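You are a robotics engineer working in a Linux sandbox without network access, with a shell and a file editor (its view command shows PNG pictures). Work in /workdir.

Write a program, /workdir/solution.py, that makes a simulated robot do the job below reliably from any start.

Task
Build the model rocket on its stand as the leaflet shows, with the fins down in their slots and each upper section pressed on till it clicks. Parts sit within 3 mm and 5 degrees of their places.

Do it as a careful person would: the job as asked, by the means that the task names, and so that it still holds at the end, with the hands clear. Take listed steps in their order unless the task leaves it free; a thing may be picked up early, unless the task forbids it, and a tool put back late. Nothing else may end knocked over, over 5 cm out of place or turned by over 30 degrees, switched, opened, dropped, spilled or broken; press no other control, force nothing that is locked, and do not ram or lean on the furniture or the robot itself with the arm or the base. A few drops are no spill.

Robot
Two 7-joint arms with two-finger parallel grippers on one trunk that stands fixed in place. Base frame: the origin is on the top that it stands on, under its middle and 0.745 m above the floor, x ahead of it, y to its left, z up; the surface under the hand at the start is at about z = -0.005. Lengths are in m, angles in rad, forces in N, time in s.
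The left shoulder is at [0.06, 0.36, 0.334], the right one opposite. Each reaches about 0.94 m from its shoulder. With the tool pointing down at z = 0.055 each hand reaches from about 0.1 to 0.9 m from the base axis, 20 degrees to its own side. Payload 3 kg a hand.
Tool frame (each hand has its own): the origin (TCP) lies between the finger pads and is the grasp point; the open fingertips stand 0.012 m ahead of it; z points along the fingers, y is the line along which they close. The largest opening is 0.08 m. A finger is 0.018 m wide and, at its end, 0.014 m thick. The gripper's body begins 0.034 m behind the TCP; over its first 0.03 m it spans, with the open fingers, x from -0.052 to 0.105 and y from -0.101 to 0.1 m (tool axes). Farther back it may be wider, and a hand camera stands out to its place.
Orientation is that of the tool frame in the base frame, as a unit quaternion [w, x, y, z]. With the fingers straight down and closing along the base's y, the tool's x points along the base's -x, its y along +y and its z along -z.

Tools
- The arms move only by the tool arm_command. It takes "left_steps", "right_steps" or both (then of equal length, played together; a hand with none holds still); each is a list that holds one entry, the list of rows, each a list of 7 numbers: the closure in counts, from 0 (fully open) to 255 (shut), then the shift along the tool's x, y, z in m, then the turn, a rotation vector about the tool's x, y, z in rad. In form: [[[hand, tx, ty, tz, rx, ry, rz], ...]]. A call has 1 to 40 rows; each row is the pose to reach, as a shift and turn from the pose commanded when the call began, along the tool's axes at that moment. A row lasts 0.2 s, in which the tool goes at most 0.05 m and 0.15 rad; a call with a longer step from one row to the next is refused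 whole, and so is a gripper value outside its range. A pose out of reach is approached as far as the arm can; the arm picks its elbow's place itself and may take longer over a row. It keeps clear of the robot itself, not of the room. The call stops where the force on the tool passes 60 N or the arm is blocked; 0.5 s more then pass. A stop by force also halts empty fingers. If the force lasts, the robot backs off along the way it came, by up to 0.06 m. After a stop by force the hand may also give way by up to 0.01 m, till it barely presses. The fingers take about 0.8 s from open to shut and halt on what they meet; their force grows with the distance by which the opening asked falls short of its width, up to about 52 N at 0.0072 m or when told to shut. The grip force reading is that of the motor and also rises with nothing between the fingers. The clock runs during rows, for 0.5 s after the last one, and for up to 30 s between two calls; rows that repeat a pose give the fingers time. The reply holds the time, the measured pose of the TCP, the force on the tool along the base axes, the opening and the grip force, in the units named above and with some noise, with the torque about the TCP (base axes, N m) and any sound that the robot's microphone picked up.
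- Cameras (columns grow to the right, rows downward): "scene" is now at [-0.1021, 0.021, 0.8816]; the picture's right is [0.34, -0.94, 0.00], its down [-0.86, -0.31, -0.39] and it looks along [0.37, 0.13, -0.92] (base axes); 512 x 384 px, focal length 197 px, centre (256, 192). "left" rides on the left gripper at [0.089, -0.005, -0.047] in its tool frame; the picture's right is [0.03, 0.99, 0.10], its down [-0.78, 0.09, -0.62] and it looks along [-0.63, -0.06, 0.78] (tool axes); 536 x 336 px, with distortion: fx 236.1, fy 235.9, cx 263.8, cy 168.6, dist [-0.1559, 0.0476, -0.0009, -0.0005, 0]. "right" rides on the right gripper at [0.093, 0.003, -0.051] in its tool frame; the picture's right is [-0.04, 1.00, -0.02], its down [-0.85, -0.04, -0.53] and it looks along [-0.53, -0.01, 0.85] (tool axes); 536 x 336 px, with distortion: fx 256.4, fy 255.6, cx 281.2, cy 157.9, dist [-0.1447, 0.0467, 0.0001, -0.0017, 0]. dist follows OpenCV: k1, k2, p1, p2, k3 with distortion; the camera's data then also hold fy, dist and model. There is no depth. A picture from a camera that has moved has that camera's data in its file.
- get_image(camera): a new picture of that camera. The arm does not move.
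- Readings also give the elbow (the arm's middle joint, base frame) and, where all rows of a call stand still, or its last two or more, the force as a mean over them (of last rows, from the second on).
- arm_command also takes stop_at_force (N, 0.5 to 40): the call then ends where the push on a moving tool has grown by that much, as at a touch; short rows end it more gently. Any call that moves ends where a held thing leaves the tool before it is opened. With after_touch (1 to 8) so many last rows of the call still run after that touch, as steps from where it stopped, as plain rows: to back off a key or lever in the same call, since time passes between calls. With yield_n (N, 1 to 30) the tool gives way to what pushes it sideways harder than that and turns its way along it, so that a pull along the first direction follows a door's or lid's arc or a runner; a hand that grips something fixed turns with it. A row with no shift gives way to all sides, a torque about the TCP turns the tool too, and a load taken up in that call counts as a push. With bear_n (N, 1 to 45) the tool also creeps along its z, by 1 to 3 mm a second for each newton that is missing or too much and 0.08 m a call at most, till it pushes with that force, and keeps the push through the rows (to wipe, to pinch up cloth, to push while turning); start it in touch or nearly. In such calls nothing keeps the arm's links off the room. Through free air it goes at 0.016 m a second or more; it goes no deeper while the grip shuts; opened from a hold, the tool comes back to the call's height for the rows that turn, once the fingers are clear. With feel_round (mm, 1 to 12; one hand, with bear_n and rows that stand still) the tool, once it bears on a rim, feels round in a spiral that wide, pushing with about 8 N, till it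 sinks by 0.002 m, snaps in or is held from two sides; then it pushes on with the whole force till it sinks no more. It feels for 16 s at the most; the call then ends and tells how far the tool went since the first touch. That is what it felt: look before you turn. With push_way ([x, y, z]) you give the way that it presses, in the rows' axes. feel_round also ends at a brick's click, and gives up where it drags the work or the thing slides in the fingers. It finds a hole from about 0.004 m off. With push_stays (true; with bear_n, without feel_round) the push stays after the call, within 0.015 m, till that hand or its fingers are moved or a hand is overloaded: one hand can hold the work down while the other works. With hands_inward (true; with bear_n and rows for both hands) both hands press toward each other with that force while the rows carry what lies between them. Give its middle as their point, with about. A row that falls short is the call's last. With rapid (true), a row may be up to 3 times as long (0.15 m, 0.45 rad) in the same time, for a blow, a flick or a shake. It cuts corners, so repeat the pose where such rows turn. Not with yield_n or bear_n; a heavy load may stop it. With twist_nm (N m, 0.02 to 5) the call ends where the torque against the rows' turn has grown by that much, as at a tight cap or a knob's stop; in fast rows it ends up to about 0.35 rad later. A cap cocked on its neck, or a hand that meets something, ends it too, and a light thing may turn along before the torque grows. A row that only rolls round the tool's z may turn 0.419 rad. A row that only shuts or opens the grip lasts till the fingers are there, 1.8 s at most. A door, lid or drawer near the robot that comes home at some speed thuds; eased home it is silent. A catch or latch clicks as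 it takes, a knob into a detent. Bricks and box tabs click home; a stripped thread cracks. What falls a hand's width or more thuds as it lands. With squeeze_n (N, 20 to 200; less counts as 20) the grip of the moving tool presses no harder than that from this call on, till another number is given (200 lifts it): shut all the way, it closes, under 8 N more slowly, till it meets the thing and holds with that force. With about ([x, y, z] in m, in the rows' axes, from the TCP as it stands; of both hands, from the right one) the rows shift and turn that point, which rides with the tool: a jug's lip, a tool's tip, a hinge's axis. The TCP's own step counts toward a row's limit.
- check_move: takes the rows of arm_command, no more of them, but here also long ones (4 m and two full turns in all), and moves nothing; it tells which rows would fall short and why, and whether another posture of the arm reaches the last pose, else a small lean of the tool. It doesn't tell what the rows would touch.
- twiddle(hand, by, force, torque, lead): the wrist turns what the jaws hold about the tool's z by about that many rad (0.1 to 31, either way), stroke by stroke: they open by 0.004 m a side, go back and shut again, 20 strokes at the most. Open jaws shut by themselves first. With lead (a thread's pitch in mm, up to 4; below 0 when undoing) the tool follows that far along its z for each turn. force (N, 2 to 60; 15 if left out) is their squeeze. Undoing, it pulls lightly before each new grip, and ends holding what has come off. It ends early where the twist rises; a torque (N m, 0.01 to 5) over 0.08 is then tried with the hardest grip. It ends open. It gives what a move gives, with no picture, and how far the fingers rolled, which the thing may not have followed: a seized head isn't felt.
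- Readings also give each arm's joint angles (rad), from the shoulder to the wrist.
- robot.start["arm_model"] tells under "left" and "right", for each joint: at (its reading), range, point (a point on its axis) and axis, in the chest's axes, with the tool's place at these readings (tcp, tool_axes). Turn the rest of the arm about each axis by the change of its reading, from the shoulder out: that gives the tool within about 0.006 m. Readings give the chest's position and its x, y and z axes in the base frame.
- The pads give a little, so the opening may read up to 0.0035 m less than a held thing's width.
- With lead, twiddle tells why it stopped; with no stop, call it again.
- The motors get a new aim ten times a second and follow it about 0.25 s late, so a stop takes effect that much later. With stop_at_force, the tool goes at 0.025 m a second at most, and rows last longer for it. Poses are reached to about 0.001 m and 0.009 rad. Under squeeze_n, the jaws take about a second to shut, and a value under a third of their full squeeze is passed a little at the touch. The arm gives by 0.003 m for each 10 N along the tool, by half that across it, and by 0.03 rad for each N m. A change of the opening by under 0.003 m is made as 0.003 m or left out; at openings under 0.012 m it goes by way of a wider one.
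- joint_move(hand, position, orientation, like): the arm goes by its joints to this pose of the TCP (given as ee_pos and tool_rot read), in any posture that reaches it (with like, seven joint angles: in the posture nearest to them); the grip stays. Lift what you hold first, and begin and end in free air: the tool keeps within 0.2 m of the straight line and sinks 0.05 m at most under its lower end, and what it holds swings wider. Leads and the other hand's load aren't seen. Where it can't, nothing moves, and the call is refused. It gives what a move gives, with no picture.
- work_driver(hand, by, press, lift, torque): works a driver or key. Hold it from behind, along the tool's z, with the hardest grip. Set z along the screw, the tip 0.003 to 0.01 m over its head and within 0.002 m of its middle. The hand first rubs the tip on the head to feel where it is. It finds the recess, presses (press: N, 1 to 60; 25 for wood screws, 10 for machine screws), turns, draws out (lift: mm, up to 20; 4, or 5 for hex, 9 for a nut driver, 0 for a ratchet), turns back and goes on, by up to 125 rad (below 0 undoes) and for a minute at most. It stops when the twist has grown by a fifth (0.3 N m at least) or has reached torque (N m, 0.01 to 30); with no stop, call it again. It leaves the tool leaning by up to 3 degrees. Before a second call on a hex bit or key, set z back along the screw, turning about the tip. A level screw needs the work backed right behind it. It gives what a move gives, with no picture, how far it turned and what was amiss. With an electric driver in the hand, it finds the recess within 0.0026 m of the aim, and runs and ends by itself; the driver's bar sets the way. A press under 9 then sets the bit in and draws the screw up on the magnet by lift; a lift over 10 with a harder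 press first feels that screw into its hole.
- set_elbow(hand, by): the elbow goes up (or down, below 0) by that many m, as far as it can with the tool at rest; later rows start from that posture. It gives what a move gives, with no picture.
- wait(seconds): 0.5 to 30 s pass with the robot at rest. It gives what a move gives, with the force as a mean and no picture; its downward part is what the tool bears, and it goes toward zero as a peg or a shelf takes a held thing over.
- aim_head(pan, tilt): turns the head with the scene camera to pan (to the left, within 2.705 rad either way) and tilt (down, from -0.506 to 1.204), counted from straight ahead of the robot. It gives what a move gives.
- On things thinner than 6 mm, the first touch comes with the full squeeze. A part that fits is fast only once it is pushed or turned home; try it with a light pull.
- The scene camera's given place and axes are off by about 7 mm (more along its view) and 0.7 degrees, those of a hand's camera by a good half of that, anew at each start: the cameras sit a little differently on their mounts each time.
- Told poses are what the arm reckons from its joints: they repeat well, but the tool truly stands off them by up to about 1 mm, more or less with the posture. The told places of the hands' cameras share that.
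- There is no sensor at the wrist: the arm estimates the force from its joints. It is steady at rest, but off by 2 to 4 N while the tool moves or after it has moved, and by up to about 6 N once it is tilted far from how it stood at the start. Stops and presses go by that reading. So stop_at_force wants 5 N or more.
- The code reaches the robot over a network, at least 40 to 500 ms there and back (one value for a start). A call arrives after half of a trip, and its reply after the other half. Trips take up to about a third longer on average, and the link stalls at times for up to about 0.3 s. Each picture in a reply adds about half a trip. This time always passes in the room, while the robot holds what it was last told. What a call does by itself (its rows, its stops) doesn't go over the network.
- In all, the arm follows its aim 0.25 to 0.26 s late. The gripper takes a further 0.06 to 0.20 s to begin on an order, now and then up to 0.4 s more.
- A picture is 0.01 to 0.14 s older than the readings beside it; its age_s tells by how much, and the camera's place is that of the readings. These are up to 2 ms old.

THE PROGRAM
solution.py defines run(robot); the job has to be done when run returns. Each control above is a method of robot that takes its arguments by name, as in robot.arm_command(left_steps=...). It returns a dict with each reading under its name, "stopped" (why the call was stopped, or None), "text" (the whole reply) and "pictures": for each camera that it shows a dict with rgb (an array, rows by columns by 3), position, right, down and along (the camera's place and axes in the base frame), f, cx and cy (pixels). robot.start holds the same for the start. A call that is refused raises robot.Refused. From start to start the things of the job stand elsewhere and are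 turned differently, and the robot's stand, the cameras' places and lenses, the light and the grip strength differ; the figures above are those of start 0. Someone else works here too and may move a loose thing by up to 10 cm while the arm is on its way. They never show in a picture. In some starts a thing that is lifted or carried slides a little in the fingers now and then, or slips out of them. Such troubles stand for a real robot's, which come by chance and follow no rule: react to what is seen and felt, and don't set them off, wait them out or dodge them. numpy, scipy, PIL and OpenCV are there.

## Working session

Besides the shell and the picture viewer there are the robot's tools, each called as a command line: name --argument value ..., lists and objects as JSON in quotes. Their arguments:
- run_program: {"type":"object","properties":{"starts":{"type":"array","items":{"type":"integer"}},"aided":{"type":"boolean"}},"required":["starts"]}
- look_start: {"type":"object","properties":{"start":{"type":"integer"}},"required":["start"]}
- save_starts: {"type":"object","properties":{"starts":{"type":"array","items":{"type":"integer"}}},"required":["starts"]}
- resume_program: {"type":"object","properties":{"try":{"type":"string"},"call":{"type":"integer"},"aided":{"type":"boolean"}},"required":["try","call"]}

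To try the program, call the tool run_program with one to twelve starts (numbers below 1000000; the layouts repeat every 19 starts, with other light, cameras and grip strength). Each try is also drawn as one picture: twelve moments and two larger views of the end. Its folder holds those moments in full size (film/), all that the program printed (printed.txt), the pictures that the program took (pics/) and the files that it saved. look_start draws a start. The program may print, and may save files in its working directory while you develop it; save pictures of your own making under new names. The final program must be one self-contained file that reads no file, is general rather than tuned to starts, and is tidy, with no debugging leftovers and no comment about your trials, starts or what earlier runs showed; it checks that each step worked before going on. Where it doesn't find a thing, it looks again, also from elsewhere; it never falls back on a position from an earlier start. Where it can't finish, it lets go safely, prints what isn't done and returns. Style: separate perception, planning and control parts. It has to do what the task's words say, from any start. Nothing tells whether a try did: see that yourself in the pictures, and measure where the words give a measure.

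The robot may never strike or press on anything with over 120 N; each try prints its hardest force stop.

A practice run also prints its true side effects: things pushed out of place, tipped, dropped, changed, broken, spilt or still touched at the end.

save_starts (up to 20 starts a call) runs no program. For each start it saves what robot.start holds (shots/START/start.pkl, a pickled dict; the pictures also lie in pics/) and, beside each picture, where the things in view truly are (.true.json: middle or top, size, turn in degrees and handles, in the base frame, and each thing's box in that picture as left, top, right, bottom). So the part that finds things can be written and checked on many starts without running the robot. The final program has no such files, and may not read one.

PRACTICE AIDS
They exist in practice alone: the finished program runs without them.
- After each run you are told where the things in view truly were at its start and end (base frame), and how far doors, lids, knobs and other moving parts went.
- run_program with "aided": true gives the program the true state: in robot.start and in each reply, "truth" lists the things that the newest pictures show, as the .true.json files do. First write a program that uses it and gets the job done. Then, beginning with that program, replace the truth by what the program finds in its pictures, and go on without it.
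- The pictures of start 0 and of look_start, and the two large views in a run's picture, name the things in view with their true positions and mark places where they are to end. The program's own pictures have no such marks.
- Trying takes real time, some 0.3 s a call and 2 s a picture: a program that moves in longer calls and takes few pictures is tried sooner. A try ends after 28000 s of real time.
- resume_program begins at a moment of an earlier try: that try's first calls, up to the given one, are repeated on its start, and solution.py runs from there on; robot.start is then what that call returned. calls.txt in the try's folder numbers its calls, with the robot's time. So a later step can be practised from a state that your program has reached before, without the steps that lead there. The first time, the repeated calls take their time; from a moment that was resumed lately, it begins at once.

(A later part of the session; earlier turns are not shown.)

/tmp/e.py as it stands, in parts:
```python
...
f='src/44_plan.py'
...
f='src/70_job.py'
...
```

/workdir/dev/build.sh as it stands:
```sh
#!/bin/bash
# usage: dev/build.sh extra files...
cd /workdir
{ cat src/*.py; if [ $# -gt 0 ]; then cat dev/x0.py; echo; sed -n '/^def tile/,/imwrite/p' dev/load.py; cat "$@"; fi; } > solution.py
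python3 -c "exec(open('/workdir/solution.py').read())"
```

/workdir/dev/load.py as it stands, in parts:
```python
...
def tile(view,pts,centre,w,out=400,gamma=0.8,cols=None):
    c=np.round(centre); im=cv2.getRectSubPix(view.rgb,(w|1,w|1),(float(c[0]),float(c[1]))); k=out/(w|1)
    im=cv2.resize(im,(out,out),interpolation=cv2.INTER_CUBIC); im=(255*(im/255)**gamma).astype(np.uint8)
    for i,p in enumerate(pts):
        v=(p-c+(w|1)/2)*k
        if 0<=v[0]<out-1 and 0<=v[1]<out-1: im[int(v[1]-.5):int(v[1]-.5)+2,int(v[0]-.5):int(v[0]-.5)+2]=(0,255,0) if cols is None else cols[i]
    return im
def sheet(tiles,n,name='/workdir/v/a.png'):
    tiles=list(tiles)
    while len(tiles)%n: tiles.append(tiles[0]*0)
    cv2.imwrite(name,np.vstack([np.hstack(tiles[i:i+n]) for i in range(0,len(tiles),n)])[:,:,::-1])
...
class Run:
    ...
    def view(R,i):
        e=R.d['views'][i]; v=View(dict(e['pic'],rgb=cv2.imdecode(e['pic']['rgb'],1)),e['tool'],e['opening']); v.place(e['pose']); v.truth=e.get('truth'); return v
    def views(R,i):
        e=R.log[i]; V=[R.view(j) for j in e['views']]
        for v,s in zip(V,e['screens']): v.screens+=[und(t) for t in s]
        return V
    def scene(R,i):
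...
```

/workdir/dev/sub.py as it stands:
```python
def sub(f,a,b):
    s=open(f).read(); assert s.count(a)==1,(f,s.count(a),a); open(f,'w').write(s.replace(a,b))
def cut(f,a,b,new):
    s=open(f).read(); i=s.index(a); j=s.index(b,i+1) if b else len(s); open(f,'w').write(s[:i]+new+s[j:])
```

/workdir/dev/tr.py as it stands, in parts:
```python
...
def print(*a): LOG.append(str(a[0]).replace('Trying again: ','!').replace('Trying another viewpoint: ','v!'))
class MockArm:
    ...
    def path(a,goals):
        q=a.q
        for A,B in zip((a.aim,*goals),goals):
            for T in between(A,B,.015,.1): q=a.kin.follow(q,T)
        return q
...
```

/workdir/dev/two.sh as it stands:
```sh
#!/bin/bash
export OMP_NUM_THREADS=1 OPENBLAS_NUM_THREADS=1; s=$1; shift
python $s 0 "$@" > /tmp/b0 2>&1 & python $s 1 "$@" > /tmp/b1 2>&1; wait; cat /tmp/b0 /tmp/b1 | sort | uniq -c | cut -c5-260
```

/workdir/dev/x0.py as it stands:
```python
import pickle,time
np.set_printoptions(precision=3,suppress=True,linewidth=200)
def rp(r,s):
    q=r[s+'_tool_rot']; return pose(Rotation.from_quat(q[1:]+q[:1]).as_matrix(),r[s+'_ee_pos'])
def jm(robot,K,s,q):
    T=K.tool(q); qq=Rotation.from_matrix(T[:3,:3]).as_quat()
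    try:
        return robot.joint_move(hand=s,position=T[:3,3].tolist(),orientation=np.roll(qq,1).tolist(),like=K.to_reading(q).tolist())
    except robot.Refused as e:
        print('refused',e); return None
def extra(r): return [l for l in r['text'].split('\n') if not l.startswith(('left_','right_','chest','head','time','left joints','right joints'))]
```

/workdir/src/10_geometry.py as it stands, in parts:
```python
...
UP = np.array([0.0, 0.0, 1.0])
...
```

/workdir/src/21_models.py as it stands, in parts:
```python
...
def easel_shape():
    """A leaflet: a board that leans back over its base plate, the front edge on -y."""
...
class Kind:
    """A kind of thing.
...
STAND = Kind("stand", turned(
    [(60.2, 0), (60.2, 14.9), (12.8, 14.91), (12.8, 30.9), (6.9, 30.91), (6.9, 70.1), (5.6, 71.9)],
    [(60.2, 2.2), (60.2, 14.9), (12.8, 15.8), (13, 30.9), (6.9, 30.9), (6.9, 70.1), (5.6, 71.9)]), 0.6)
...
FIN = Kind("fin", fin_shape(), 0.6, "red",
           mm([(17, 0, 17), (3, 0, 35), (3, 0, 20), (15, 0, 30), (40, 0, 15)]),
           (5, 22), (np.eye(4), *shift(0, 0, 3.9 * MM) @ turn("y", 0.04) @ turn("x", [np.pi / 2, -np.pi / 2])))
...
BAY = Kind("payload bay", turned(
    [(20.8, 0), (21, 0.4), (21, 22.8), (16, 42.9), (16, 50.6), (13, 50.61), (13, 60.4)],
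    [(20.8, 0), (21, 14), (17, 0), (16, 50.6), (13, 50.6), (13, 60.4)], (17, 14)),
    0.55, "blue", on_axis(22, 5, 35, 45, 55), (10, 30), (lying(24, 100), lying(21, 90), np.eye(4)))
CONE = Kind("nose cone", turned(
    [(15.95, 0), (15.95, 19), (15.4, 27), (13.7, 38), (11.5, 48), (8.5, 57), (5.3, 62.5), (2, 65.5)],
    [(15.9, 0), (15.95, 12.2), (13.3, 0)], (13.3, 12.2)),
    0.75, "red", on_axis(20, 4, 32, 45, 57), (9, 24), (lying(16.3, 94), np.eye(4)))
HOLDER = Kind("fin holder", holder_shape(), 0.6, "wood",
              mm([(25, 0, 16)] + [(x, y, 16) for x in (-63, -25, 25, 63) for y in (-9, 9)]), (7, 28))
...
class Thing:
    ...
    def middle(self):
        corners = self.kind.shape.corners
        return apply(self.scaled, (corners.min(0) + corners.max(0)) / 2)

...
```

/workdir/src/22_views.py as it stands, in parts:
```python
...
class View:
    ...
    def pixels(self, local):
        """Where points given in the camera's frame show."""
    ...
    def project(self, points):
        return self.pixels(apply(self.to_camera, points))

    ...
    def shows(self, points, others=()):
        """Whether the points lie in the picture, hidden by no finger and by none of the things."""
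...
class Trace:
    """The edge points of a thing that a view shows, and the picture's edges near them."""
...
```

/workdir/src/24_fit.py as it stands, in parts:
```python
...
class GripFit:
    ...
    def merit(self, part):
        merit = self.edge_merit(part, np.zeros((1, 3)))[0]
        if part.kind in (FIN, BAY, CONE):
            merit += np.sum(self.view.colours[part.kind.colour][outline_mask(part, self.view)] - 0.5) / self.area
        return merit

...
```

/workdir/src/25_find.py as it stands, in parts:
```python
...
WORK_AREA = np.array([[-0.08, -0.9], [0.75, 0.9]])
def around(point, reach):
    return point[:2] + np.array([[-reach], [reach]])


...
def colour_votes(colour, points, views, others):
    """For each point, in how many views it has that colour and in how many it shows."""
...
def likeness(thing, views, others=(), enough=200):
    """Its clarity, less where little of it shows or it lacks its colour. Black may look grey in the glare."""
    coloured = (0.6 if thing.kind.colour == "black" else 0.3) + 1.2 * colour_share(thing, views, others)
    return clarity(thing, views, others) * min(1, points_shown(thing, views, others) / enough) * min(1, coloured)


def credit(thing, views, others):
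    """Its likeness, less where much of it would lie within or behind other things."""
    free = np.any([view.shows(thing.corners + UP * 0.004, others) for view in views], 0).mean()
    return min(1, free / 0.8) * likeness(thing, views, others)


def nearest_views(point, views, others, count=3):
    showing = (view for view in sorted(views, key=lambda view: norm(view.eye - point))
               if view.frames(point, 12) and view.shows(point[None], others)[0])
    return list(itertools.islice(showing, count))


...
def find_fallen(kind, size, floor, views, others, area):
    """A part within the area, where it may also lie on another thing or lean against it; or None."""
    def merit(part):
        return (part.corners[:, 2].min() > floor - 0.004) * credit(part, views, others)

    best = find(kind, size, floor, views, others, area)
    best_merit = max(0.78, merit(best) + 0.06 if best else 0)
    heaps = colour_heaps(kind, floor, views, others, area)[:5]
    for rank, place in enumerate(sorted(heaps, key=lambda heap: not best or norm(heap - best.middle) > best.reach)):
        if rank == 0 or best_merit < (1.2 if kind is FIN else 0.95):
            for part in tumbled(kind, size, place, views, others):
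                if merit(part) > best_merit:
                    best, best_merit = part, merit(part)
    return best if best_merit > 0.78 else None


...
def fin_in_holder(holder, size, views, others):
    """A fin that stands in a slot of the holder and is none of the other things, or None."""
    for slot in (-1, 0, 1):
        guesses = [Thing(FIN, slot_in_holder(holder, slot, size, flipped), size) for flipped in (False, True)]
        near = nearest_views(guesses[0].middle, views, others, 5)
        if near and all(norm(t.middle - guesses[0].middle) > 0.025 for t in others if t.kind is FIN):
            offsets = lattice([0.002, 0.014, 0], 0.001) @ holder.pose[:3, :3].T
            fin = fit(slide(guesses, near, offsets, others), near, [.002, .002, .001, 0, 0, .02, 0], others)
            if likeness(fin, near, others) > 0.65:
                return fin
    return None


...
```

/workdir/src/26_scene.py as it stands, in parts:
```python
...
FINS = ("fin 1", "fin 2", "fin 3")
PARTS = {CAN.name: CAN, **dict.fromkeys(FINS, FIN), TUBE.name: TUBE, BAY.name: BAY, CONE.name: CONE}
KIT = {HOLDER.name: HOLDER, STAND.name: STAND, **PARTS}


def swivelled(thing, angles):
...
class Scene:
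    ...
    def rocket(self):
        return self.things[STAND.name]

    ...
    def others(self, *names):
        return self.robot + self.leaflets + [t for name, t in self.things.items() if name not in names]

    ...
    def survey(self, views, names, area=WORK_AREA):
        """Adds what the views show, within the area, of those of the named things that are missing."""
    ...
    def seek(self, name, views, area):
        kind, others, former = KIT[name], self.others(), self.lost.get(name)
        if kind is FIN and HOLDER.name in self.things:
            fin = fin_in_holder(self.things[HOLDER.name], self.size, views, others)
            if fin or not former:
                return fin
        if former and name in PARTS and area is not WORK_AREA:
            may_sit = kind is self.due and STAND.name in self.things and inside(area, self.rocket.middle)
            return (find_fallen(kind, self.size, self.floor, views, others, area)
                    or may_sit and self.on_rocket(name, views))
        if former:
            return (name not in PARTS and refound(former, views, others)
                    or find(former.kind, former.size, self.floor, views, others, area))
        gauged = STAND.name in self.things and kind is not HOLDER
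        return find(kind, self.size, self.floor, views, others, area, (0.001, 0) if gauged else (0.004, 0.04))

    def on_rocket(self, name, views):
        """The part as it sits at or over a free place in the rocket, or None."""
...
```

```bash
cd /workdir && cat > /tmp/a.py <<'EOF'
import pickle,numpy as np
C=sum((pickle.load(open(f'/tmp/cand{i}.pkl','rb')) for i in (0,1)),[])
print(len({c['run'] for c in C}))
for k in sorted({c['kind'] for c in C}):
    T={}
    for c in C:
        if c['kind']==k and c['d']<.012 and c['m']>T.get(c['run'],{'m':0})['m']: T[c['run']]=c
    T=list(T.values()); F=sorted([c for c in C if c['kind']==k and .06<c['d']<9],key=lambda c:-c['m'])
    q=lambda f:np.percentile([f(c) for c in T],[0,5,50,100]).round(2)
    print(k,len(T),'m',q(lambda c:c['m']),'crowd',q(lambda c:c['crowd']),'col',q(lambda c:c['col']),'fill',q(lambda c:c['fill'][0]),'halo',q(lambda c:c['fill'][1]),'far',q(lambda c:c['far']))
    seen=[]
    for c in F:
        if (c['run']) not in seen and len(seen)<5:
            seen.append(c['run']); print('    false',c['run'],c['pos'].round(2),'m %.2f crowd %.2f col %.2f fill %.2f halo %.2f far %.2f'%(c['m'],c['crowd'],c['col'],*c['fill'],c['far']))
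EOF
python3 /tmp/a.py; grep -n "Kind(" -A4 src/21_models.py | head -70
```

```text
59
body tube 59 m [0.82 0.87 1.   1.19] crowd [0.6  0.61 0.66 0.74] col [0.73 0.81 0.93 1.  ] fill [0.06 0.07 0.1  0.18] halo [0.   0.   0.   0.06] far [0.17 0.17 0.23 0.42]
    false 027_start69 [ 0.17 -0.07  0.01] m 0.55 crowd 0.36 col 0.91 fill 0.30 halo 0.11 far 0.13
    false 027_start48 [ 0.29 -0.05  0.01] m 0.51 crowd 0.39 col 0.95 fill 0.26 halo 0.07 far 0.18
    false 025_start55 [ 0.26 -0.21  0.02] m 0.51 crowd 0.35 col 0.91 fill 0.27 halo 0.04 far 0.18
    false 018_start6 [ 0.29 -0.13  0.02] m 0.50 crowd 0.32 col 0.88 fill 0.25 halo 0.05 far 0.18
    false 020_start25 [ 0.29 -0.13  0.02] m 0.50 crowd 0.32 col 0.84 fill 0.23 halo 0.05 far 0.18
fin can 59 m [0.83 0.86 0.98 1.16] crowd [0.48 0.51 0.57 0.65] col [0.77 0.8  0.97 1.  ] fill [0.45 0.47 0.72 0.93] halo [0.   0.   0.02 0.13] far [0.15 0.15 0.24 0.43]
    false 019_start22 [-0.05  0.26  0.01] m 0.67 crowd 0.24 col 0.85 fill 0.35 halo 0.09 far 0.27
    false 030_start57 [0.37 0.09 0.03] m 0.66 crowd 0.36 col 0.38 fill 0.25 halo 0.02 far 0.12
    false 028_start38 [0.37 0.09 0.02] m 0.66 crowd 0.36 col 0.38 fill 0.24 halo 0.03 far 0.12
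    false 029_start46 [0.26 0.17 0.03] m 0.54 crowd 0.32 col 0.58 fill 0.31 halo 0.00 far 0.25
    false 020_start27 [0.26 0.16 0.03] m 0.46 crowd 0.31 col 0.60 fill 0.25 halo 0.00 far 0.24
fin holder 58 m [0.97 1.06 1.12 1.27] crowd [0.56 0.62 0.66 0.76] col [0.69 0.74 0.9  0.97] fill [0.57 0.63 0.73 0.83] halo [0. 0. 0. 0.] far [0.17 0.17 0.22 0.54]
nose cone 59 m [0.94 0.97 1.07 1.21] crowd [0.8  0.83 0.88 0.93] col [0.81 0.89 1.   1.  ] fill [0.91 0.94 0.98 1.  ] halo [0.   0.   0.   0.01] far [0.14 0.16 0.23 0.39]
    false 009_start8 [ 0.53 -0.77  0.02] m 0.70 crowd 0.52 col 0.79 fill 0.54 halo 0.00 far 0.82
    false 019_start23 [ 0.51 -0.76  0.01] m 0.68 crowd 0.51 col 0.74 fill 0.51 halo 0.00 far 0.78
    false 029_start46 [ 0.54 -0.78  0.01] m 0.67 crowd 0.50 col 1.00 fill 0.62 halo 0.00 far 0.82
    false 030_start57 [ 0.28 -0.73  0.01] m 0.66 crowd 0.50 col 0.62 fill 0.38 halo 0.00 far 0.82
    false 019_start22 [ 0.09 -0.76  0.01] m 0.64 crowd 0.41 col 0.58 fill 0.54 halo 0.00 far 0.87
payload bay 59 m [0.63 0.79 1.07 1.27] crowd [0.53 0.59 0.66 0.72] col [0.7  0.77 1.   1.  ] fill [0.89 0.91 0.99 1.  ] halo [0. 0. 0. 0.] far [0.13 0.14 0.24 0.42]
    false 030_start66 [0.76 0.62 0.01] m 0.77 crowd 0.45 col 0.76 fill 0.62 halo 0.00 far 0.75
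    false 021_start28 [0.74 0.61 0.01] m 0.69 crowd 0.45 col 1.00 fill 0.66 halo 0.00 far 0.74
    false 022_start35 [0.76 0.55 0.01] m 0.59 crowd 0.38 col 0.78 fill 0.52 halo 0.00 far 0.81
    false 018_start13 [ 0.31 -0.52  0.01] m 0.44 crowd 0.21 col 0.71 fill 0.65 halo 0.16 far 0.32
stand 59 m [0.91 0.93 1.02 1.2 ] crowd [0.56 0.58 0.66 0.78] col [1. 1. 1. 1.] fill [0. 0. 0. 0.] halo [0. 0. 0. 0.] far [0. 0. 0. 0.]
    false 021_start28 [ 0.34 -0.41  0.03] m 0.62 crowd 0.61 col 1.00 fill 0.00 halo 0.00 far 0.55
    false 029_start45 [ 0.25 -0.41  0.03] m 0.57 crowd 0.57 col 1.00 fill 0.00 halo 0.00 far 0.54
    false 035_start64 [ 0.25 -0.41  0.03] m 0.56 crowd 0.57 col 1.00 fill 0.00 halo 0.00 far 0.54
    false 027_start53 [ 0.29 -0.46  0.03] m 0.56 crowd 0.58 col 1.00 fill 0.00 halo 0.00 far 0.38
    false 020_start24 [ 0.35 -0.54  0.03] m 0.55 crowd 0.60 col 1.00 fill 0.00 halo 0.00 far 0.46
83:STAND = Kind("stand", turned(
84-    [(60.2, 0), (60.2, 14.9), (12.8, 14.91), (12.8, 30.9), (6.9, 30.91), (6.9, 70.1), (5.6, 71.9)],
85-    [(60.2, 2.2), (60.2, 14.9), (12.8, 15.8), (13, 30.9), (6.9, 30.9), (6.9, 70.1), (5.6, 71.9)]), 0.6)
86:CAN = Kind("fin can", SlottedCan(*mm([21, 46.8, 18, 58.9, 7.2, 11.1, 16, 4.25, 2.4, 6])),
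87-           0.52, "black", mm([(0, 0, 20), (20, 0, 10), (20, 0, 30), (0, 0, 58)]), (4, 32),
88-           (np.eye(4), lying(21, 90)))
89:FIN = Kind("fin", fin_shape(), 0.6, "red",
90-           mm([(17, 0, 17), (3, 0, 35), (3, 0, 20), (15, 0, 30), (40, 0, 15)]),
91-           (5, 22), (np.eye(4), *shift(0, 0, 3.9 * MM) @ turn("y", 0.04) @ turn("x", [np.pi / 2, -np.pi / 2])))
92:TUBE = Kind("body tube", turned(
93-    [(21.15, 0), (21.15, 85), (16.4, 85.01), (16.4, 96.8)],
94-    [(21.15, z) for z in (0, 58.2, 67.9, 71.2, 74, 85)] + [(18.5, 0), (16.4, 85), (16.4, 96.8)], (18.4, 14)),
95-    0.58, "red", mm([(21, 0, 63), (18, 10, 63), (18, -10, 63)]), (1.5, 11), (lying(21, 90), np.eye(4)))
96:BAY = Kind("payload bay", turned(
97-    [(20.8, 0), (21, 0.4), (21, 22.8), (16, 42.9), (16, 50.6), (13, 50.61), (13, 60.4)],
98-    [(20.8, 0), (21, 14), (17, 0), (16, 50.6), (13, 50.6), (13, 60.4)], (17, 14)),
99-    0.55, "blue", on_axis(22, 5, 35, 45, 55), (10, 30), (lying(24, 100), lying(21, 90), np.eye(4)))
100:CONE = Kind("nose cone", turned(
101-    [(15.95, 0), (15.95, 19), (15.4, 27), (13.7, 38), (11.5, 48), (8.5, 57), (5.3, 62.5), (2, 65.5)],
102-    [(15.9, 0), (15.95, 12.2), (13.3, 0)], (13.3, 12.2)),
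103-    0.75, "red", on_axis(20, 4, 32, 45, 57), (9, 24), (lying(16.3, 94), np.eye(4)))
104:HOLDER = Kind("fin holder", holder_shape(), 0.6, "wood",
105-              mm([(25, 0, 16)] + [(x, y, 16) for x in (-63, -25, 25, 63) for y in (-9, 9)]), (7, 28))
106:LEAFLET = Kind("leaflet", easel_shape(), 0.6)
107-
108-
109-@dataclasses.dataclass
110-class Joint:
--
183:    return Kind("fingers", finger_shape(opening_mm * MM))
184-
185-
186-def trunk(shoulders):
187-    """The robot's mast and the feet of its arms, as things that hide the table."""
188:    foot = Kind("robot", Blocks([box((-.16, .1), (-.097, .097), (-.01, 0)),
189-                                 box((-.13, .06), (-.06, .06), (0, .14)),
190-                                 box((-.05, .05), (-.05, .05), (0, .39))], 1.0, []))
191:    mast = Kind("robot", Blocks([prism([0.05 * heading(i * np.pi / 4)[:2] for i in range(8)], 2, -.01, .05),
192-                                 box((-.145, .065), (-.027, .027), (.05, .1)),
193-                                 prism([(-.03, .1), (.02, .1), (-.14, .85), (-.19, .85)], 1, -.02, .02)], 1.0, []))
194-    return [Thing(mast, np.eye(4))] + [Thing(foot, shift(x, y, 0)) for x, y, _ in shoulders]
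195-
```

```bash
cd /workdir && cat dev/tf.py | head -40; sed -n 1,40p src/21_models.py; sed -n 122,182p src/21_models.py; grep -n "corners" src/20_shapes.py
```

```text
# fallen parts: replay of the close searches against the truth
exec(open('/workdir/dev/load.py').read())
TN={'rocket stand':STAND,'fin can':CAN,'body tube':TUBE,'payload bay':BAY,'nose cone':CONE,'fin holder':HOLDER,'rocket fin':FIN}
N=[n for n in sorted(os.listdir('/workdir/runs')) if n[:3]>='019' and os.path.exists(f'/workdir/runs/{n}/log.pkl') and n!='019_start24']
if len(sys.argv)>2: N=[n for n in N if n[:3] in sys.argv[2:]]
for name in N[int(sys.argv[1])::2]:
    R=Run(name)
    for i,e in enumerate(R.log):
        if e['what']!='survey' or not e['area']: continue
        S=R.scene(i); V=R.views(i); want=[n for n in e['names'] if n not in S.things]; before=[m for t in S.things.values() for m in t.members]
        t0=time.time(); S.survey(V,e['names'],*e['area']); t0=time.time()-t0
        for n in want:
            L={tuple(t['centre']):t for v in V for t in v.truth or [] if TN.get(t['name']) is KIT[n] and inside(e['area'][0],np.array(t['centre'])) and not any(b.kind is KIT[n] and norm(b.middle-t['centre'])<.006 for b in before)}
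            th=S.things.get(n)
            if th:
                d=min([norm(th.middle-c) for c in L]+[9]); 
                if d>.003 or t0>20 or likeness(th,V,S.others(n))<.9: print(f'{name}:{i}',n,'%.0fs'%t0,'err %.1f like %.2f'%(d*1000,likeness(th,V,S.others(n))),th.middle.round(3),[(t['centre'],t['tilt']) for t in L.values()] if d>.003 else '',flush=True)
                else: print('ok',flush=True)
            else: print(f'{name}:{i}',n,'%.0fs'%t0,'MISSED' if L else 'absent',[(t['centre'],t['tilt']) for t in L.values()],flush=True)
# ======================================================================================
# PERCEPTION: the things of the job, in mm at their nominal size
# ======================================================================================

def mm(values):
    return np.array(values, float) * MM


def finger_shape(opening):
    outlines = ([(0, 12), (14, 12), (15, -6), (0, -6)],
                [(8, -6), (17, -6), (27, -24), (27, -36), (17, -36), (15, -20)])
    return Blocks([prism((mm(outline) + [opening / 2, 0]) * [sign, 1], 0, -9.5 * MM, 9.5 * MM)
                   for outline in outlines for sign in (1, -1)], 1.0, [])


def pad_lines(opening):
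    """The sharp borders of the finger pads that the hand's own camera sees."""
    lines = mm([((9, 9.3, -5.5), (9, 9.27, 7)), ((8, 7.8, -6), (-8, 7.8, -6)),
                ((7, 1, 11.15), (7, 7, 11.15)), ((-9, 1, -5.25), (-9, 7, -5.25))]) + [0, opening / 2, 0]
    return Blocks([], 0.6 * MM, np.vstack([lines, lines * [1, -1, 1]]))


def fin_shape():
    """A fin: the back of its bead lies along z, its lower edge along x. The bead's foot tapers."""
    plate = [(4.2, 0), (50.7, 0), (50.7, 15.8), (12.6, 40), (4.2, 40)]
    lines = [((x, -y, z), (x, y, z)) for x, y, z in (
        (1.2, 2.7, 0), (0, 3.9, 40), (50.7, 2, 0), (50.7, 2, 15.8))]
    for t, b, tip in ((2.07, 3.9, 2.7), (-2.07, -3.9, -2.7)):
        chain = [(x, t, z) for x, z in plate] + [(4.2, b, 40), (0, b, 40), (0, b, 3), (1.2, tip, 0)]
        lines += list(zip(chain, chain[1:])) + [((4.2, b, 3), (4.2, b, 40)), ((4.2, b, 3), (4.2, t, 1))]
    bead = box(*mm([(0, 4.2), (-3.9, 3.9), (3, 40)]))
    blade = prism(mm(plate + [(1.2, 40), (1.2, 0)]), 1, *mm([-2.07, 2.07]))
    return Blocks([bead, blade], 1.2 * MM, mm(lines))


def turned(side, rings, bore=(0, -1)):
    return Turned(mm(side), mm(rings), mm(bore))


def lying(height, tilt):
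          BAY: Joint(TUBE, (0, 0, 85), 12, True),
          CONE: Joint(BAY, (0, 0, 50.7), 10, True)}


@dataclasses.dataclass(eq=False)
class Thing:
    """A thing of some kind at a pose; size is its ratio to the nominal size."""

    kind: Kind
    pose: np.ndarray
    size: float = 1.0

    def scaled(self):
        return self.pose @ np.diag([self.size] * 3 + [1])

    @property
    def corners(self):
        return apply(self.scaled, self.kind.shape.corners)

    def middle(self):
        corners = self.kind.shape.corners
        return apply(self.scaled, (corners.min(0) + corners.max(0)) / 2)

    def reach(self):
        """The radius of a ball round the middle that holds the thing."""
        return norm(np.ptp(self.kind.shape.corners, axis=0)) * self.size / 2

    @property
    def stands_round(self):
        return isinstance(self.kind.shape, Turned) and abs(self.pose[2, 2]) > 0.7

    def members(self):
        """The things that it is made of, each at its own pose."""
        if not isinstance(self.kind.shape, Assembly):
            return [self]
        return [self.at(self.pose @ resized(member.pose, self.size), member.kind)
                for member in self.kind.shape.members]

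    def local(self, points):
        """The points in the frame of the thing's nominal shape."""
        return apply(inv(self.pose), points) / self.size

    def at(self, T, kind=None):
        return Thing(kind or self.kind, T, self.size)

    def joined(self, part):
        """The thing with the part fixed to it."""
        members = [Thing(t.kind, resized(inv(self.pose) @ t.pose, 1 / self.size)) for t in self.members + [part]]
        return self.at(self.pose, dataclasses.replace(self.kind, shape=Assembly(members), clarity=0.55))

    def place(self, *nominal_mm):
        """The pose of a point of the thing, given in mm at the nominal size."""
        return self.pose @ shift(mm(nominal_mm) * self.size)


@functools.lru_cache(maxsize=None)
def fingers(opening_mm):
18:def loop_lines(corners):
19:    return list(zip(corners, np.roll(corners, -1, 0)))
36:        self.corners = np.array([corner for faces in prisms for corner in np.vstack(faces)])
67:        self.corners, self.prisms = np.vstack(hoops), list(zip(hoops, hoops[1:]))
150:        self.corners = np.vstack([member.corners for member in members])
```

```bash
cd /workdir && python3 - <<'EOF'
exec(open('dev/sub.py').read())
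f='src/25_find.py'
sub(f,'''    """Its likeness, less where much of it would lie within or behind other things."""
    free = np.any([view.shows(thing.corners + UP * 0.004, others) for view in views], 0).mean()
    return min(1, free / 0.8) * likeness(thing, views, others)
''','''    """Its likeness, less where much of it would lie within or behind other things.

    A thing that is all of one colour gains where that fills its outline, and loses where it does not."""
    free = np.any([view.shows(thing.corners + UP * 0.004, others) for view in views], 0).mean()
    merit = min(1, free / 0.8) * likeness(thing, views, others)
    if thing.kind in PLAIN_COLOURED:
        votes, looks = colour_votes(thing.kind.colour, 0.8 * thing.corners + 0.2 * thing.middle, views, others)
        merit *= 0.35 + 0.8 * votes.sum() / max(looks.sum(), 1)
    return merit
''')
sub('src/24_fit.py','if part.kind in (FIN, BAY, CONE):','if part.kind in PLAIN_COLOURED:')
sub('src/21_models.py','''LEAFLET = Kind("leaflet", easel_shape(), 0.6)
''','''LEAFLET = Kind("leaflet", easel_shape(), 0.6)
PLAIN_COLOURED = (FIN, BAY, CONE)
''')
sub('src/26_scene.py','''        gauged = STAND.name in self.things and kind is not HOLDER
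''','''        gauged = STAND.name in self.things and kind is not HOLDER
        if gauged and area is WORK_AREA:
            area = around(self.rocket.middle, KIT_REACH).clip(*area)
''')
sub('src/26_scene.py','''KIT = {HOLDER.name: HOLDER, STAND.name: STAND, **PARTS}
''','''KIT = {HOLDER.name: HOLDER, STAND.name: STAND, **PARTS}
KIT_REACH = 0.52   # the parts are first looked for that near the stand; farther off lie other kits
''')
EOF
dev/two.sh dev/tf.py
```

```text
Still running in the background as job /tmp/bash_jobs.1000/3ab6217771b6 (pid 8766).
```

```bash
cd /workdir && grep -v absent /tmp/bash_jobs.1000/3ab6217771b6/stdout | cut -c1-170; grep -c absent /tmp/bash_jobs.1000/3ab6217771b6/stdout
```

```text
  1 019_start22:11 fin can 45s err 0.3 like 0.84 [0.351 0.123 0.013] 
  1 019_start22:8 fin can 20s err 0.6 like 1.13 [0.351 0.124 0.013] 
  1 020_start24:27 body tube 6s err 9000.0 like 1.06 [ 0.31  -0.201  0.013] []
  1 020_start24:42 fin can 47s err 0.5 like 0.82 [ 0.191 -0.137  0.026] 
  1 020_start24:58 payload bay 4s err 2.2 like 0.86 [0.007 0.066 0.009] 
  1 020_start24:68 fin can 41s err 0.9 like 0.82 [ 0.162 -0.074  0.035] 
  1 020_start24:7 fin can 41s err 1.4 like 0.87 [ 0.074 -0.162  0.019] 
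  1 020_start27:7 fin can 57s err 0.9 like 0.89 [ 0.185 -0.034  0.044] 
  1 021_start28:27 fin 3 27s err 102.4 like 0.93 [ 0.293 -0.091  0.014] [([0.359, -0.168, 0.027], 0)]
  1 021_start28:8 fin can 56s err 0.8 like 1.02 [0.356 0.087 0.012] 
  1 021_start31:107 stand 0s err 53.6 like 1.24 [ 0.285 -0.003  0.084] [([0.284, -0.004, 0.03], 0)]
  1 021_start31:24 fin 1 0s err 17.1 like 0.73 [ 0.112 -0.138  0.017] [([0.118, -0.131, 0.031], 0)]
  1 021_start31:33 fin 2 21s err 2.2 like 1.29 [ 0.456  0.036 -0.005] 
  1 022_start34:109 nose cone 10s err 9000.0 like 1.03 [0.06  0.031 0.015] []
  1 025_start58:56 stand 0s err 11.7 like 1.34 [0.255 0.54  0.04 ] [([0.254, 0.54, 0.028], 0)]
  1 027_start53:121 stand 0s err 12.2 like 0.76 [ 0.102 -0.166  0.043] [([0.102, -0.167, 0.031], 0)]
  1 030_start59:112 stand 1s MISSED [([0.2, 0.296, 0.033], 0)]
  1 030_start59:116 stand 0s err 8.3 like 0.54 [0.201 0.296 0.041] [([0.2, 0.296, 0.033], 0)]
  1 030_start59:123 stand 3s MISSED [([0.2, 0.296, 0.033], 0)]
  1 030_start59:126 stand 4s MISSED [([0.2, 0.296, 0.033], 0)]
  1 030_start59:144 stand 0s err 8.5 like 0.17 [0.201 0.296 0.041] [([0.2, 0.296, 0.033], 0)]
  1 030_start59:151 stand 2s MISSED [([0.2, 0.296, 0.033], 0)]
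  1 030_start59:153 stand 5s MISSED [([0.2, 0.296, 0.033], 0)]
  1 030_start59:157 stand 0s err 9000.0 like 0.53 [0.201 0.296 0.041] []
  1 030_start59:165 stand 2s MISSED [([0.2, 0.296, 0.033], 0)]
  1 030_start59:168 stand 3s MISSED [([0.2, 0.296, 0.033], 0)]
  1 030_start59:178 stand 3s MISSED [([0.2, 0.296, 0.033], 0)]
  1 030_start59:179 stand 4s MISSED [([0.2, 0.296, 0.033], 0)]
  1 030_start59:183 stand 0s err 9000.0 like 0.59 [0.201 0.296 0.041] []
  1 030_start59:203 stand 2s MISSED [([0.2, 0.296, 0.033], 0)]
  1 030_start59:206 stand 4s MISSED [([0.2, 0.296, 0.033], 0)]
  1 030_start59:224 stand 0s err 8.5 like 0.14 [0.201 0.296 0.041] [([0.2, 0.296, 0.033], 0)]
  1 030_start59:230 stand 3s MISSED [([0.2, 0.296, 0.033], 0)]
  1 030_start59:231 stand 4s MISSED [([0.2, 0.296, 0.033], 0)]
  1 030_start59:235 stand 0s err 9000.0 like 0.52 [0.201 0.296 0.041] []
  1 030_start59:238 stand 10s MISSED [([0.2, 0.296, 0.033], 0)]
  1 030_start59:239 stand 3s MISSED [([0.2, 0.296, 0.033], 0)]
  1 030_start59:241 stand 5s MISSED [([0.2, 0.296, 0.033], 0)]
  1 030_start59:245 stand 0s err 9000.0 like 0.51 [0.201 0.296 0.041] []
  1 030_start59:253 stand 2s MISSED [([0.2, 0.296, 0.033], 0)]
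  1 030_start59:256 stand 3s MISSED [([0.2, 0.296, 0.033], 0)]
  1 030_start59:274 stand 0s err 8.5 like 0.16 [0.201 0.296 0.041] [([0.2, 0.296, 0.033], 0)]
  1 030_start59:281 stand 3s MISSED [([0.2, 0.296, 0.033], 0)]
  1 030_start59:284 stand 4s MISSED [([0.2, 0.296, 0.033], 0)]
  1 030_start59:287 stand 2s MISSED [([0.2, 0.296, 0.033], 0)]
  1 030_start59:288 stand 5s MISSED [([0.2, 0.296, 0.033], 0)]
  1 030_start59:292 stand 0s err 9000.0 like 0.58 [0.201 0.296 0.041] []
  1 030_start59:44 stand 0s err 9.9 like 0.99 [0.194 0.286 0.043] [([0.192, 0.286, 0.033], 0)]
  1 030_start59:48 stand 0s err 8.4 like 1.03 [0.198 0.292 0.041] [([0.196, 0.291, 0.033], 0)]
  1 030_start59:63 stand 2s MISSED [([0.2, 0.296, 0.033], 0)]
  1 030_start59:66 stand 4s MISSED [([0.2, 0.296, 0.033], 0)]
  1 030_start59:84 stand 0s err 8.5 like 0.16 [0.201 0.296 0.041] [([0.2, 0.296, 0.033], 0)]
  1 030_start59:91 stand 3s MISSED [([0.2, 0.296, 0.033], 0)]
  1 030_start59:94 stand 4s MISSED [([0.2, 0.296, 0.033], 0)]
  1 030_start66:64 payload bay 7s err 1.1 like 0.87 [0.237 0.252 0.011] 
  1 033_start62:3 stand 0s err 3.2 like 1.00 [ 0.071 -0.124  0.023] [([0.069, -0.123, 0.026], 0)]
  1 033_start62:91 stand 0s err 76.4 like 1.35 [ 0.071 -0.12   0.102] [([0.069, -0.123, 0.026], 0)]
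108 ok
44
```

```bash
cd /workdir && export OMP_NUM_THREADS=1 OPENBLAS_NUM_THREADS=1; cat > /tmp/a.py <<'EOF'
exec(open('/workdir/dev/load.py').read())
T=[]
for name,i,n in (('021_start28',27,'fin 3'),('021_start31',24,'fin 1'),('022_start34',109,'nose cone')):
    R=Run(name); e=R.log[i]; S=R.scene(i); V=R.views(i); print(list(S.things),S.built,e['names']); S.survey(V,e['names'],*e['area']); t=S.things[n]
    print({k:x.middle.round(3) for k,x in S.things.items() if x.kind is t.kind},credit(t,V,S.others(n)))
    for v in (V*3)[:3]: T.append(tile(v,Trace(v,t,S.others(n)).pixels[::2],v.project(t.middle),140,330))
sheet(T,3)
EOF
python3 /tmp/a.py
```

```text
['fin holder', 'fin 1', 'fin 2', 'body tube', 'nose cone', 'payload bay', 'stand'] ['fin can'] ['fin 1', 'fin 2', 'fin 3']
{'fin 1': array([ 0.302, -0.129,  0.018]), 'fin 2': array([ 0.334, -0.166,  0.018]), 'fin 3': array([ 0.293, -0.091,  0.014])} 1.0470628994096358
['fin holder', 'stand', 'fin 2', 'fin 3', 'body tube', 'nose cone', 'payload bay'] ['fin can'] ['fin 1', 'fin 2', 'fin 3']
{'fin 2': array([ 0.144, -0.101,  0.019]), 'fin 3': array([ 0.164, -0.051,  0.019]), 'fin 1': array([ 0.112, -0.138,  0.017])} 0.5759121688024587
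['fin holder', 'stand'] ['fin can', 'fin 1', 'fin 2', 'fin 3', 'body tube'] ['payload bay', 'nose cone']
{'nose cone': array([0.06 , 0.031, 0.015])} 1.1783572338654194
```

View /workdir/v/a.png

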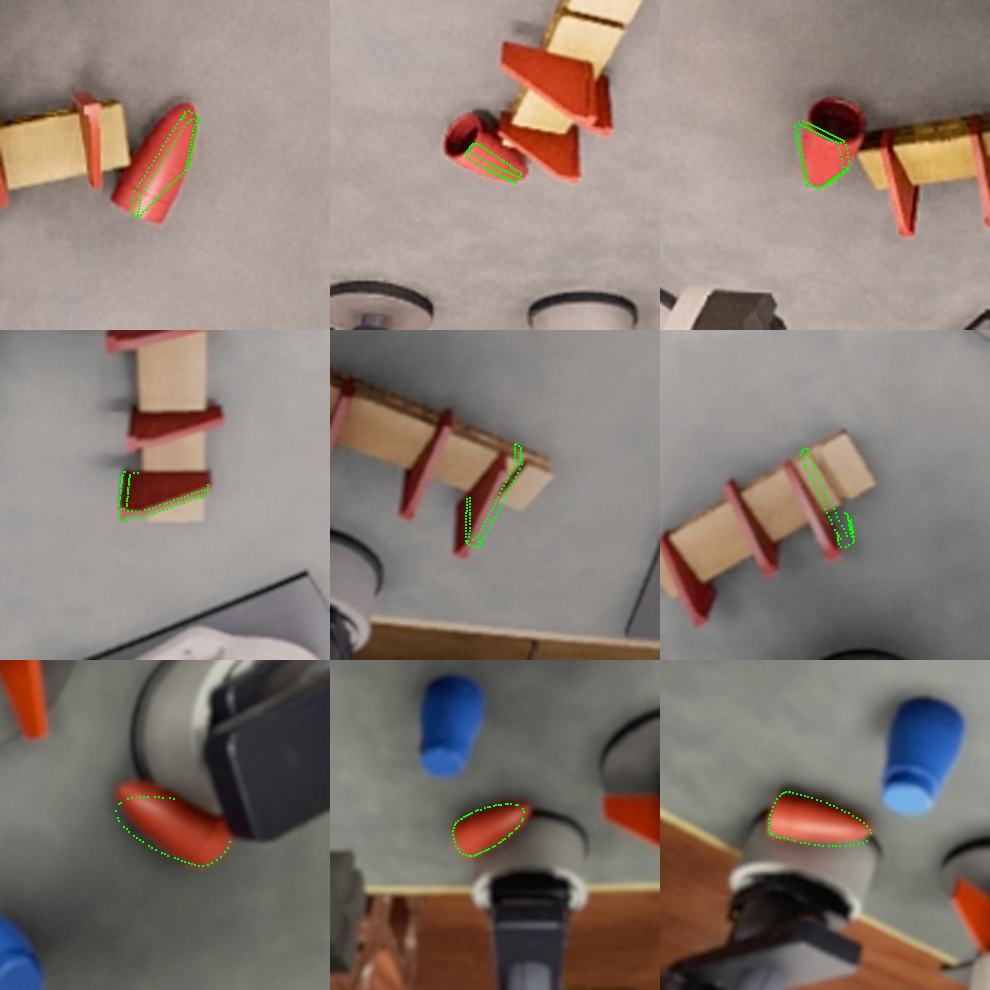

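```bash
cd /workdir && export OMP_NUM_THREADS=1 OPENBLAS_NUM_THREADS=1; python3 - <<'EOF'
exec(open('dev/sub.py').read())
f='src/25_find.py'
sub(f,"if likeness(fin, near, others) > 0.65:","if credit(fin, near, others) > 0.65:")
sub(f,"(1.2 if kind is FIN else 0.95)","(1.35 if kind is FIN else 0.95)")
EOF
cat > /tmp/a.py <<'EOF'
exec(open('/workdir/dev/load.py').read())
X=[]
for name in sorted(os.listdir('runs')):
    if name[:3]>='023' and os.path.exists(f'runs/{name}/log.pkl'):
        R=Run(name); V=R.views(0); S=R.scene(1)
        for n in FINS:
            t=S.things.get(n)
            if t:
                o=S.others(n); near=nearest_views(t.middle,V,o,5); X.append((round(credit(t,near,o),2),round(likeness(t,near,o),2),name,n))
X.sort(); print(X[:6],X[len(X)//2],len(X))
EOF
python3 /tmp/a.py; dev/build.sh dev/trace.py
```

```text
Traceback (most recent call last):
  File "/tmp/a.py", line 5, in <module>
    R=Run(name); V=R.views(0); S=R.scene(1)
                                 ~~~~~~~^^^
  File "<string>", line 48, in scene
IndexError: list index out of range
```

run_program --starts '[72,73,74,76]' --aided true

```text
start 72: the program ran to its end; ended at 717 s after 580 calls; force stops 0; side effects: none; picture: runs/036_start72/film.png
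truly, at the start (base frame, m): rocket stand middle [0.12, -0.12, 0.031], turned -1.0 degrees; fin can middle [0.344, 0.121, 0.025], turned 18.0 degrees; rocket fin middle [0.296, -0.127, 0.023], turned 14.0 degrees; rocket fin middle [0.308, -0.177, 0.023], turned 14.0 degrees; rocket fin middle [0.325, -0.225, 0.023], turned 13.0 degrees; body tube middle [0.261, 0.229, 0.015], turned 126.0 degrees; payload bay middle [0.276, -0.006, 0.014], turned 53.0 degrees; nose cone middle [0.157, 0.065, 0.009], turned -111.0 degrees; leaflet middle [0.567, -0.083, 0.131], turned -88.0 degrees; planet carrier middle [0.418, -0.381, 0.006], turned -104.0 degrees; leaflet middle [0.582, -0.523, 0.131], turned -88.0 degrees; ring gear middle [0.291, -0.459, 0.007], turned -49.0 degrees; gearbox bridge middle [0.431, -0.66, -0.003], turned -102.0 degrees; fin holder middle [0.309, -0.177, 0.002], turned -76.0 degrees; gearbox base middle [0.218, -0.652, 0.022], turned -138.0 degrees
truly, at the end (base frame, m): rocket stand middle [0.12, -0.12, 0.031], turned -1.0 degrees; fin can middle [0.12, -0.12, 0.059], turned 8.0 degrees; rocket fin middle [0.115, -0.081, 0.055], turned 98.0 degrees; rocket fin middle [0.089, -0.144, 0.055], turned -142.0 degrees; rocket fin middle [0.156, -0.135, 0.055], turned -22.0 degrees; body tube middle [0.12, -0.12, 0.129], turned 40.0 degrees; payload bay middle [0.12, -0.12, 0.201], turned 50.0 degrees; nose cone middle [0.12, -0.12, 0.257], turned 30.0 degrees
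t 717 cpu 77 calls 580 pics 90 pecks [0, 0, 0, 0, 0, 14, 0] grip 33
157 push_home
189 push_home
441 Looking again: stand is not where it was.
667 Looking again: stand is not where it was.
711 The rocket is built.

start 73: the program ran to its end; ended at 560 s after 399 calls; force stops 0; side effects: none; picture: runs/036_start73/film.png
truly, at the start (base frame, m): rocket stand middle [0.223, -0.053, 0.026], turned -119.0 degrees; fin can middle [0.094, -0.205, 0.02], turned -2.0 degrees; rocket fin middle [0.36, -0.158, 0.019], turned 22.0 degrees; rocket fin middle [0.377, -0.207, 0.019], turned 22.0 degrees; rocket fin middle [0.396, -0.254, 0.019], turned 22.0 degrees; body tube middle [0.437, -0.056, 0.011], turned -42.0 degrees; payload bay middle [0.189, 0.129, 0.009], turned -71.0 degrees; nose cone middle [0.113, 0.089, 0.005], turned 46.0 degrees; leaflet middle [0.633, -0.038, 0.113], turned -79.0 degrees; planet carrier middle [0.537, -0.493, 0.003], turned -28.0 degrees; leaflet middle [0.697, -0.506, 0.113], turned -88.0 degrees; ring gear middle [0.356, -0.49, 0.005], turned -42.0 degrees; gearbox bridge middle [0.545, -0.65, -0.006], turned -87.0 degrees; gearbox base middle [0.433, -0.662, 0.018], turned -85.0 degrees; fin holder middle [0.378, -0.206, 0.0], turned -68.0 degrees; leaflet middle [0.478, 0.362, 0.113], turned 96.0 degrees
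truly, at the end (base frame, m): rocket stand middle [0.224, -0.053, 0.026], turned -119.0 degrees; fin can middle [0.224, -0.054, 0.052], turned -90.0 degrees; rocket fin middle [0.26, -0.053, 0.048], turned 0.0 degrees; rocket fin middle [0.205, -0.085, 0.048], turned -120.0 degrees; rocket fin middle [0.205, -0.022, 0.048], turned 120.0 degrees; body tube middle [0.224, -0.054, 0.118], turned -1.0 degrees; payload bay middle [0.224, -0.054, 0.186], turned -13.0 degrees; nose cone middle [0.224, -0.054, 0.238], turned 20.0 degrees
t 560 cpu 65 calls 399 pics 70 pecks [0, 0, 1, 0, 0, 0, 0] grip 54
228 ['heard: thud']
229 Trying again: fin 2 has slipped out of the fingers.
393 slid body tube [-0.4, 1.4, 69.2]
454 slid payload bay [-4.5, -0.8, 176.2]
553 The rocket is built.

start 74: the program ran to its end; ended at 637 s after 435 calls; force stops 0; side effects: none; picture: runs/036_start74/film.png
truly, at the start (base frame, m): rocket stand middle [0.248, -0.031, 0.033], turned 41.0 degrees; fin can middle [0.17, -0.243, 0.026], turned 97.0 degrees; rocket fin middle [0.267, -0.196, 0.026], turned -9.0 degrees; rocket fin middle [0.255, -0.245, 0.026], turned -11.0 degrees; rocket fin middle [0.245, -0.295, 0.026], turned -11.0 degrees; body tube middle [0.4, 0.125, 0.018], turned -82.0 degrees; payload bay middle [0.334, -0.278, 0.016], turned 62.0 degrees; nose cone middle [0.229, 0.244, 0.012], turned -103.0 degrees; leaflet middle [0.422, -0.66, 0.123], turned -103.0 degrees; planet carrier middle [0.263, -0.553, 0.012], turned -109.0 degrees; leaflet middle [0.604, 0.191, 0.123], turned 72.0 degrees; leaflet middle [0.5, -0.237, 0.123], turned -106.0 degrees; fin holder middle [0.256, -0.246, 0.007], turned -101.0 degrees
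truly, at the end (base frame, m): rocket stand middle [0.248, -0.031, 0.033], turned 41.0 degrees; fin can middle [0.248, -0.031, 0.057], turned 140.0 degrees; rocket fin middle [0.283, -0.037, 0.054], turned -10.0 degrees; rocket fin middle [0.236, 0.002, 0.054], turned 110.0 degrees; rocket fin middle [0.225, -0.058, 0.054], turned -130.0 degrees; body tube middle [0.248, -0.031, 0.121], turned 40.0 degrees; payload bay middle [0.248, -0.031, 0.186], turned -40.0 degrees; nose cone middle [0.248, -0.031, 0.237], turned 51.0 degrees
t 637 cpu 63 calls 435 pics 72 pecks [0, 6, 0, 0, 1, 0, 0] grip 64
308 turn_can
630 The rocket is built.

start 76: the program ran to its end; ended at 581 s after 420 calls; force stops 0; side effects: none; picture: runs/036_start76/film.png
truly, at the start (base frame, m): rocket stand middle [0.243, 0.085, 0.029], turned -100.0 degrees; fin can middle [0.314, 0.251, 0.023], turned 119.0 degrees; body tube middle [0.107, 0.194, 0.015], turned -9.0 degrees; payload bay middle [0.369, 0.06, 0.013], turned -77.0 degrees; nose cone middle [0.37, 0.147, 0.008], turned 30.0 degrees; leaflet middle [0.568, 0.413, 0.117], turned 85.0 degrees; leaflet middle [0.559, -0.007, 0.117], turned -94.0 degrees; fin holder middle [0.356, -0.063, 0.003], turned -105.0 degrees; flight camera middle [0.779, 0.348, 0.006], turned 16.0 degrees; leaflet middle [0.479, -0.476, 0.117], turned -95.0 degrees; stub antenna middle [0.797, 0.416, 0.012], turned 65.0 degrees; flight board middle [0.854, 0.292, 0.0], turned 109.0 degrees
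truly, at the end (base frame, m): rocket stand middle [0.245, 0.086, 0.029], turned -99.0 degrees; fin can middle [0.245, 0.085, 0.053], turned 0.0 degrees; rocket fin middle [0.275, 0.068, 0.05], turned -30.0 degrees; rocket fin middle [0.245, 0.12, 0.05], turned 90.0 degrees; rocket fin middle [0.215, 0.068, 0.05], turned -150.0 degrees; body tube middle [0.245, 0.085, 0.117], turned -29.0 degrees; payload bay middle [0.245, 0.085, 0.181], turned -20.0 degrees; nose cone middle [0.245, 0.085, 0.231], turned -30.0 degrees
t 581 cpu 117 calls 420 pics 77 pecks [0, 0, 0, 1, 0, 0, 0] grip 42
100 Trying again: fin can has slipped out of the fingers.
100 Trying another viewpoint: the right arm was stopped on its way.
179 Looking again: stand is not where it was.
185 slid fin can [-1.1, -2.4, -55.8]
185 Trying again: fin can cannot be brought there as it is held.
185 put_down
190 slid fin can [2.6, -1.2, -121.6]
575 The rocket is built.
```

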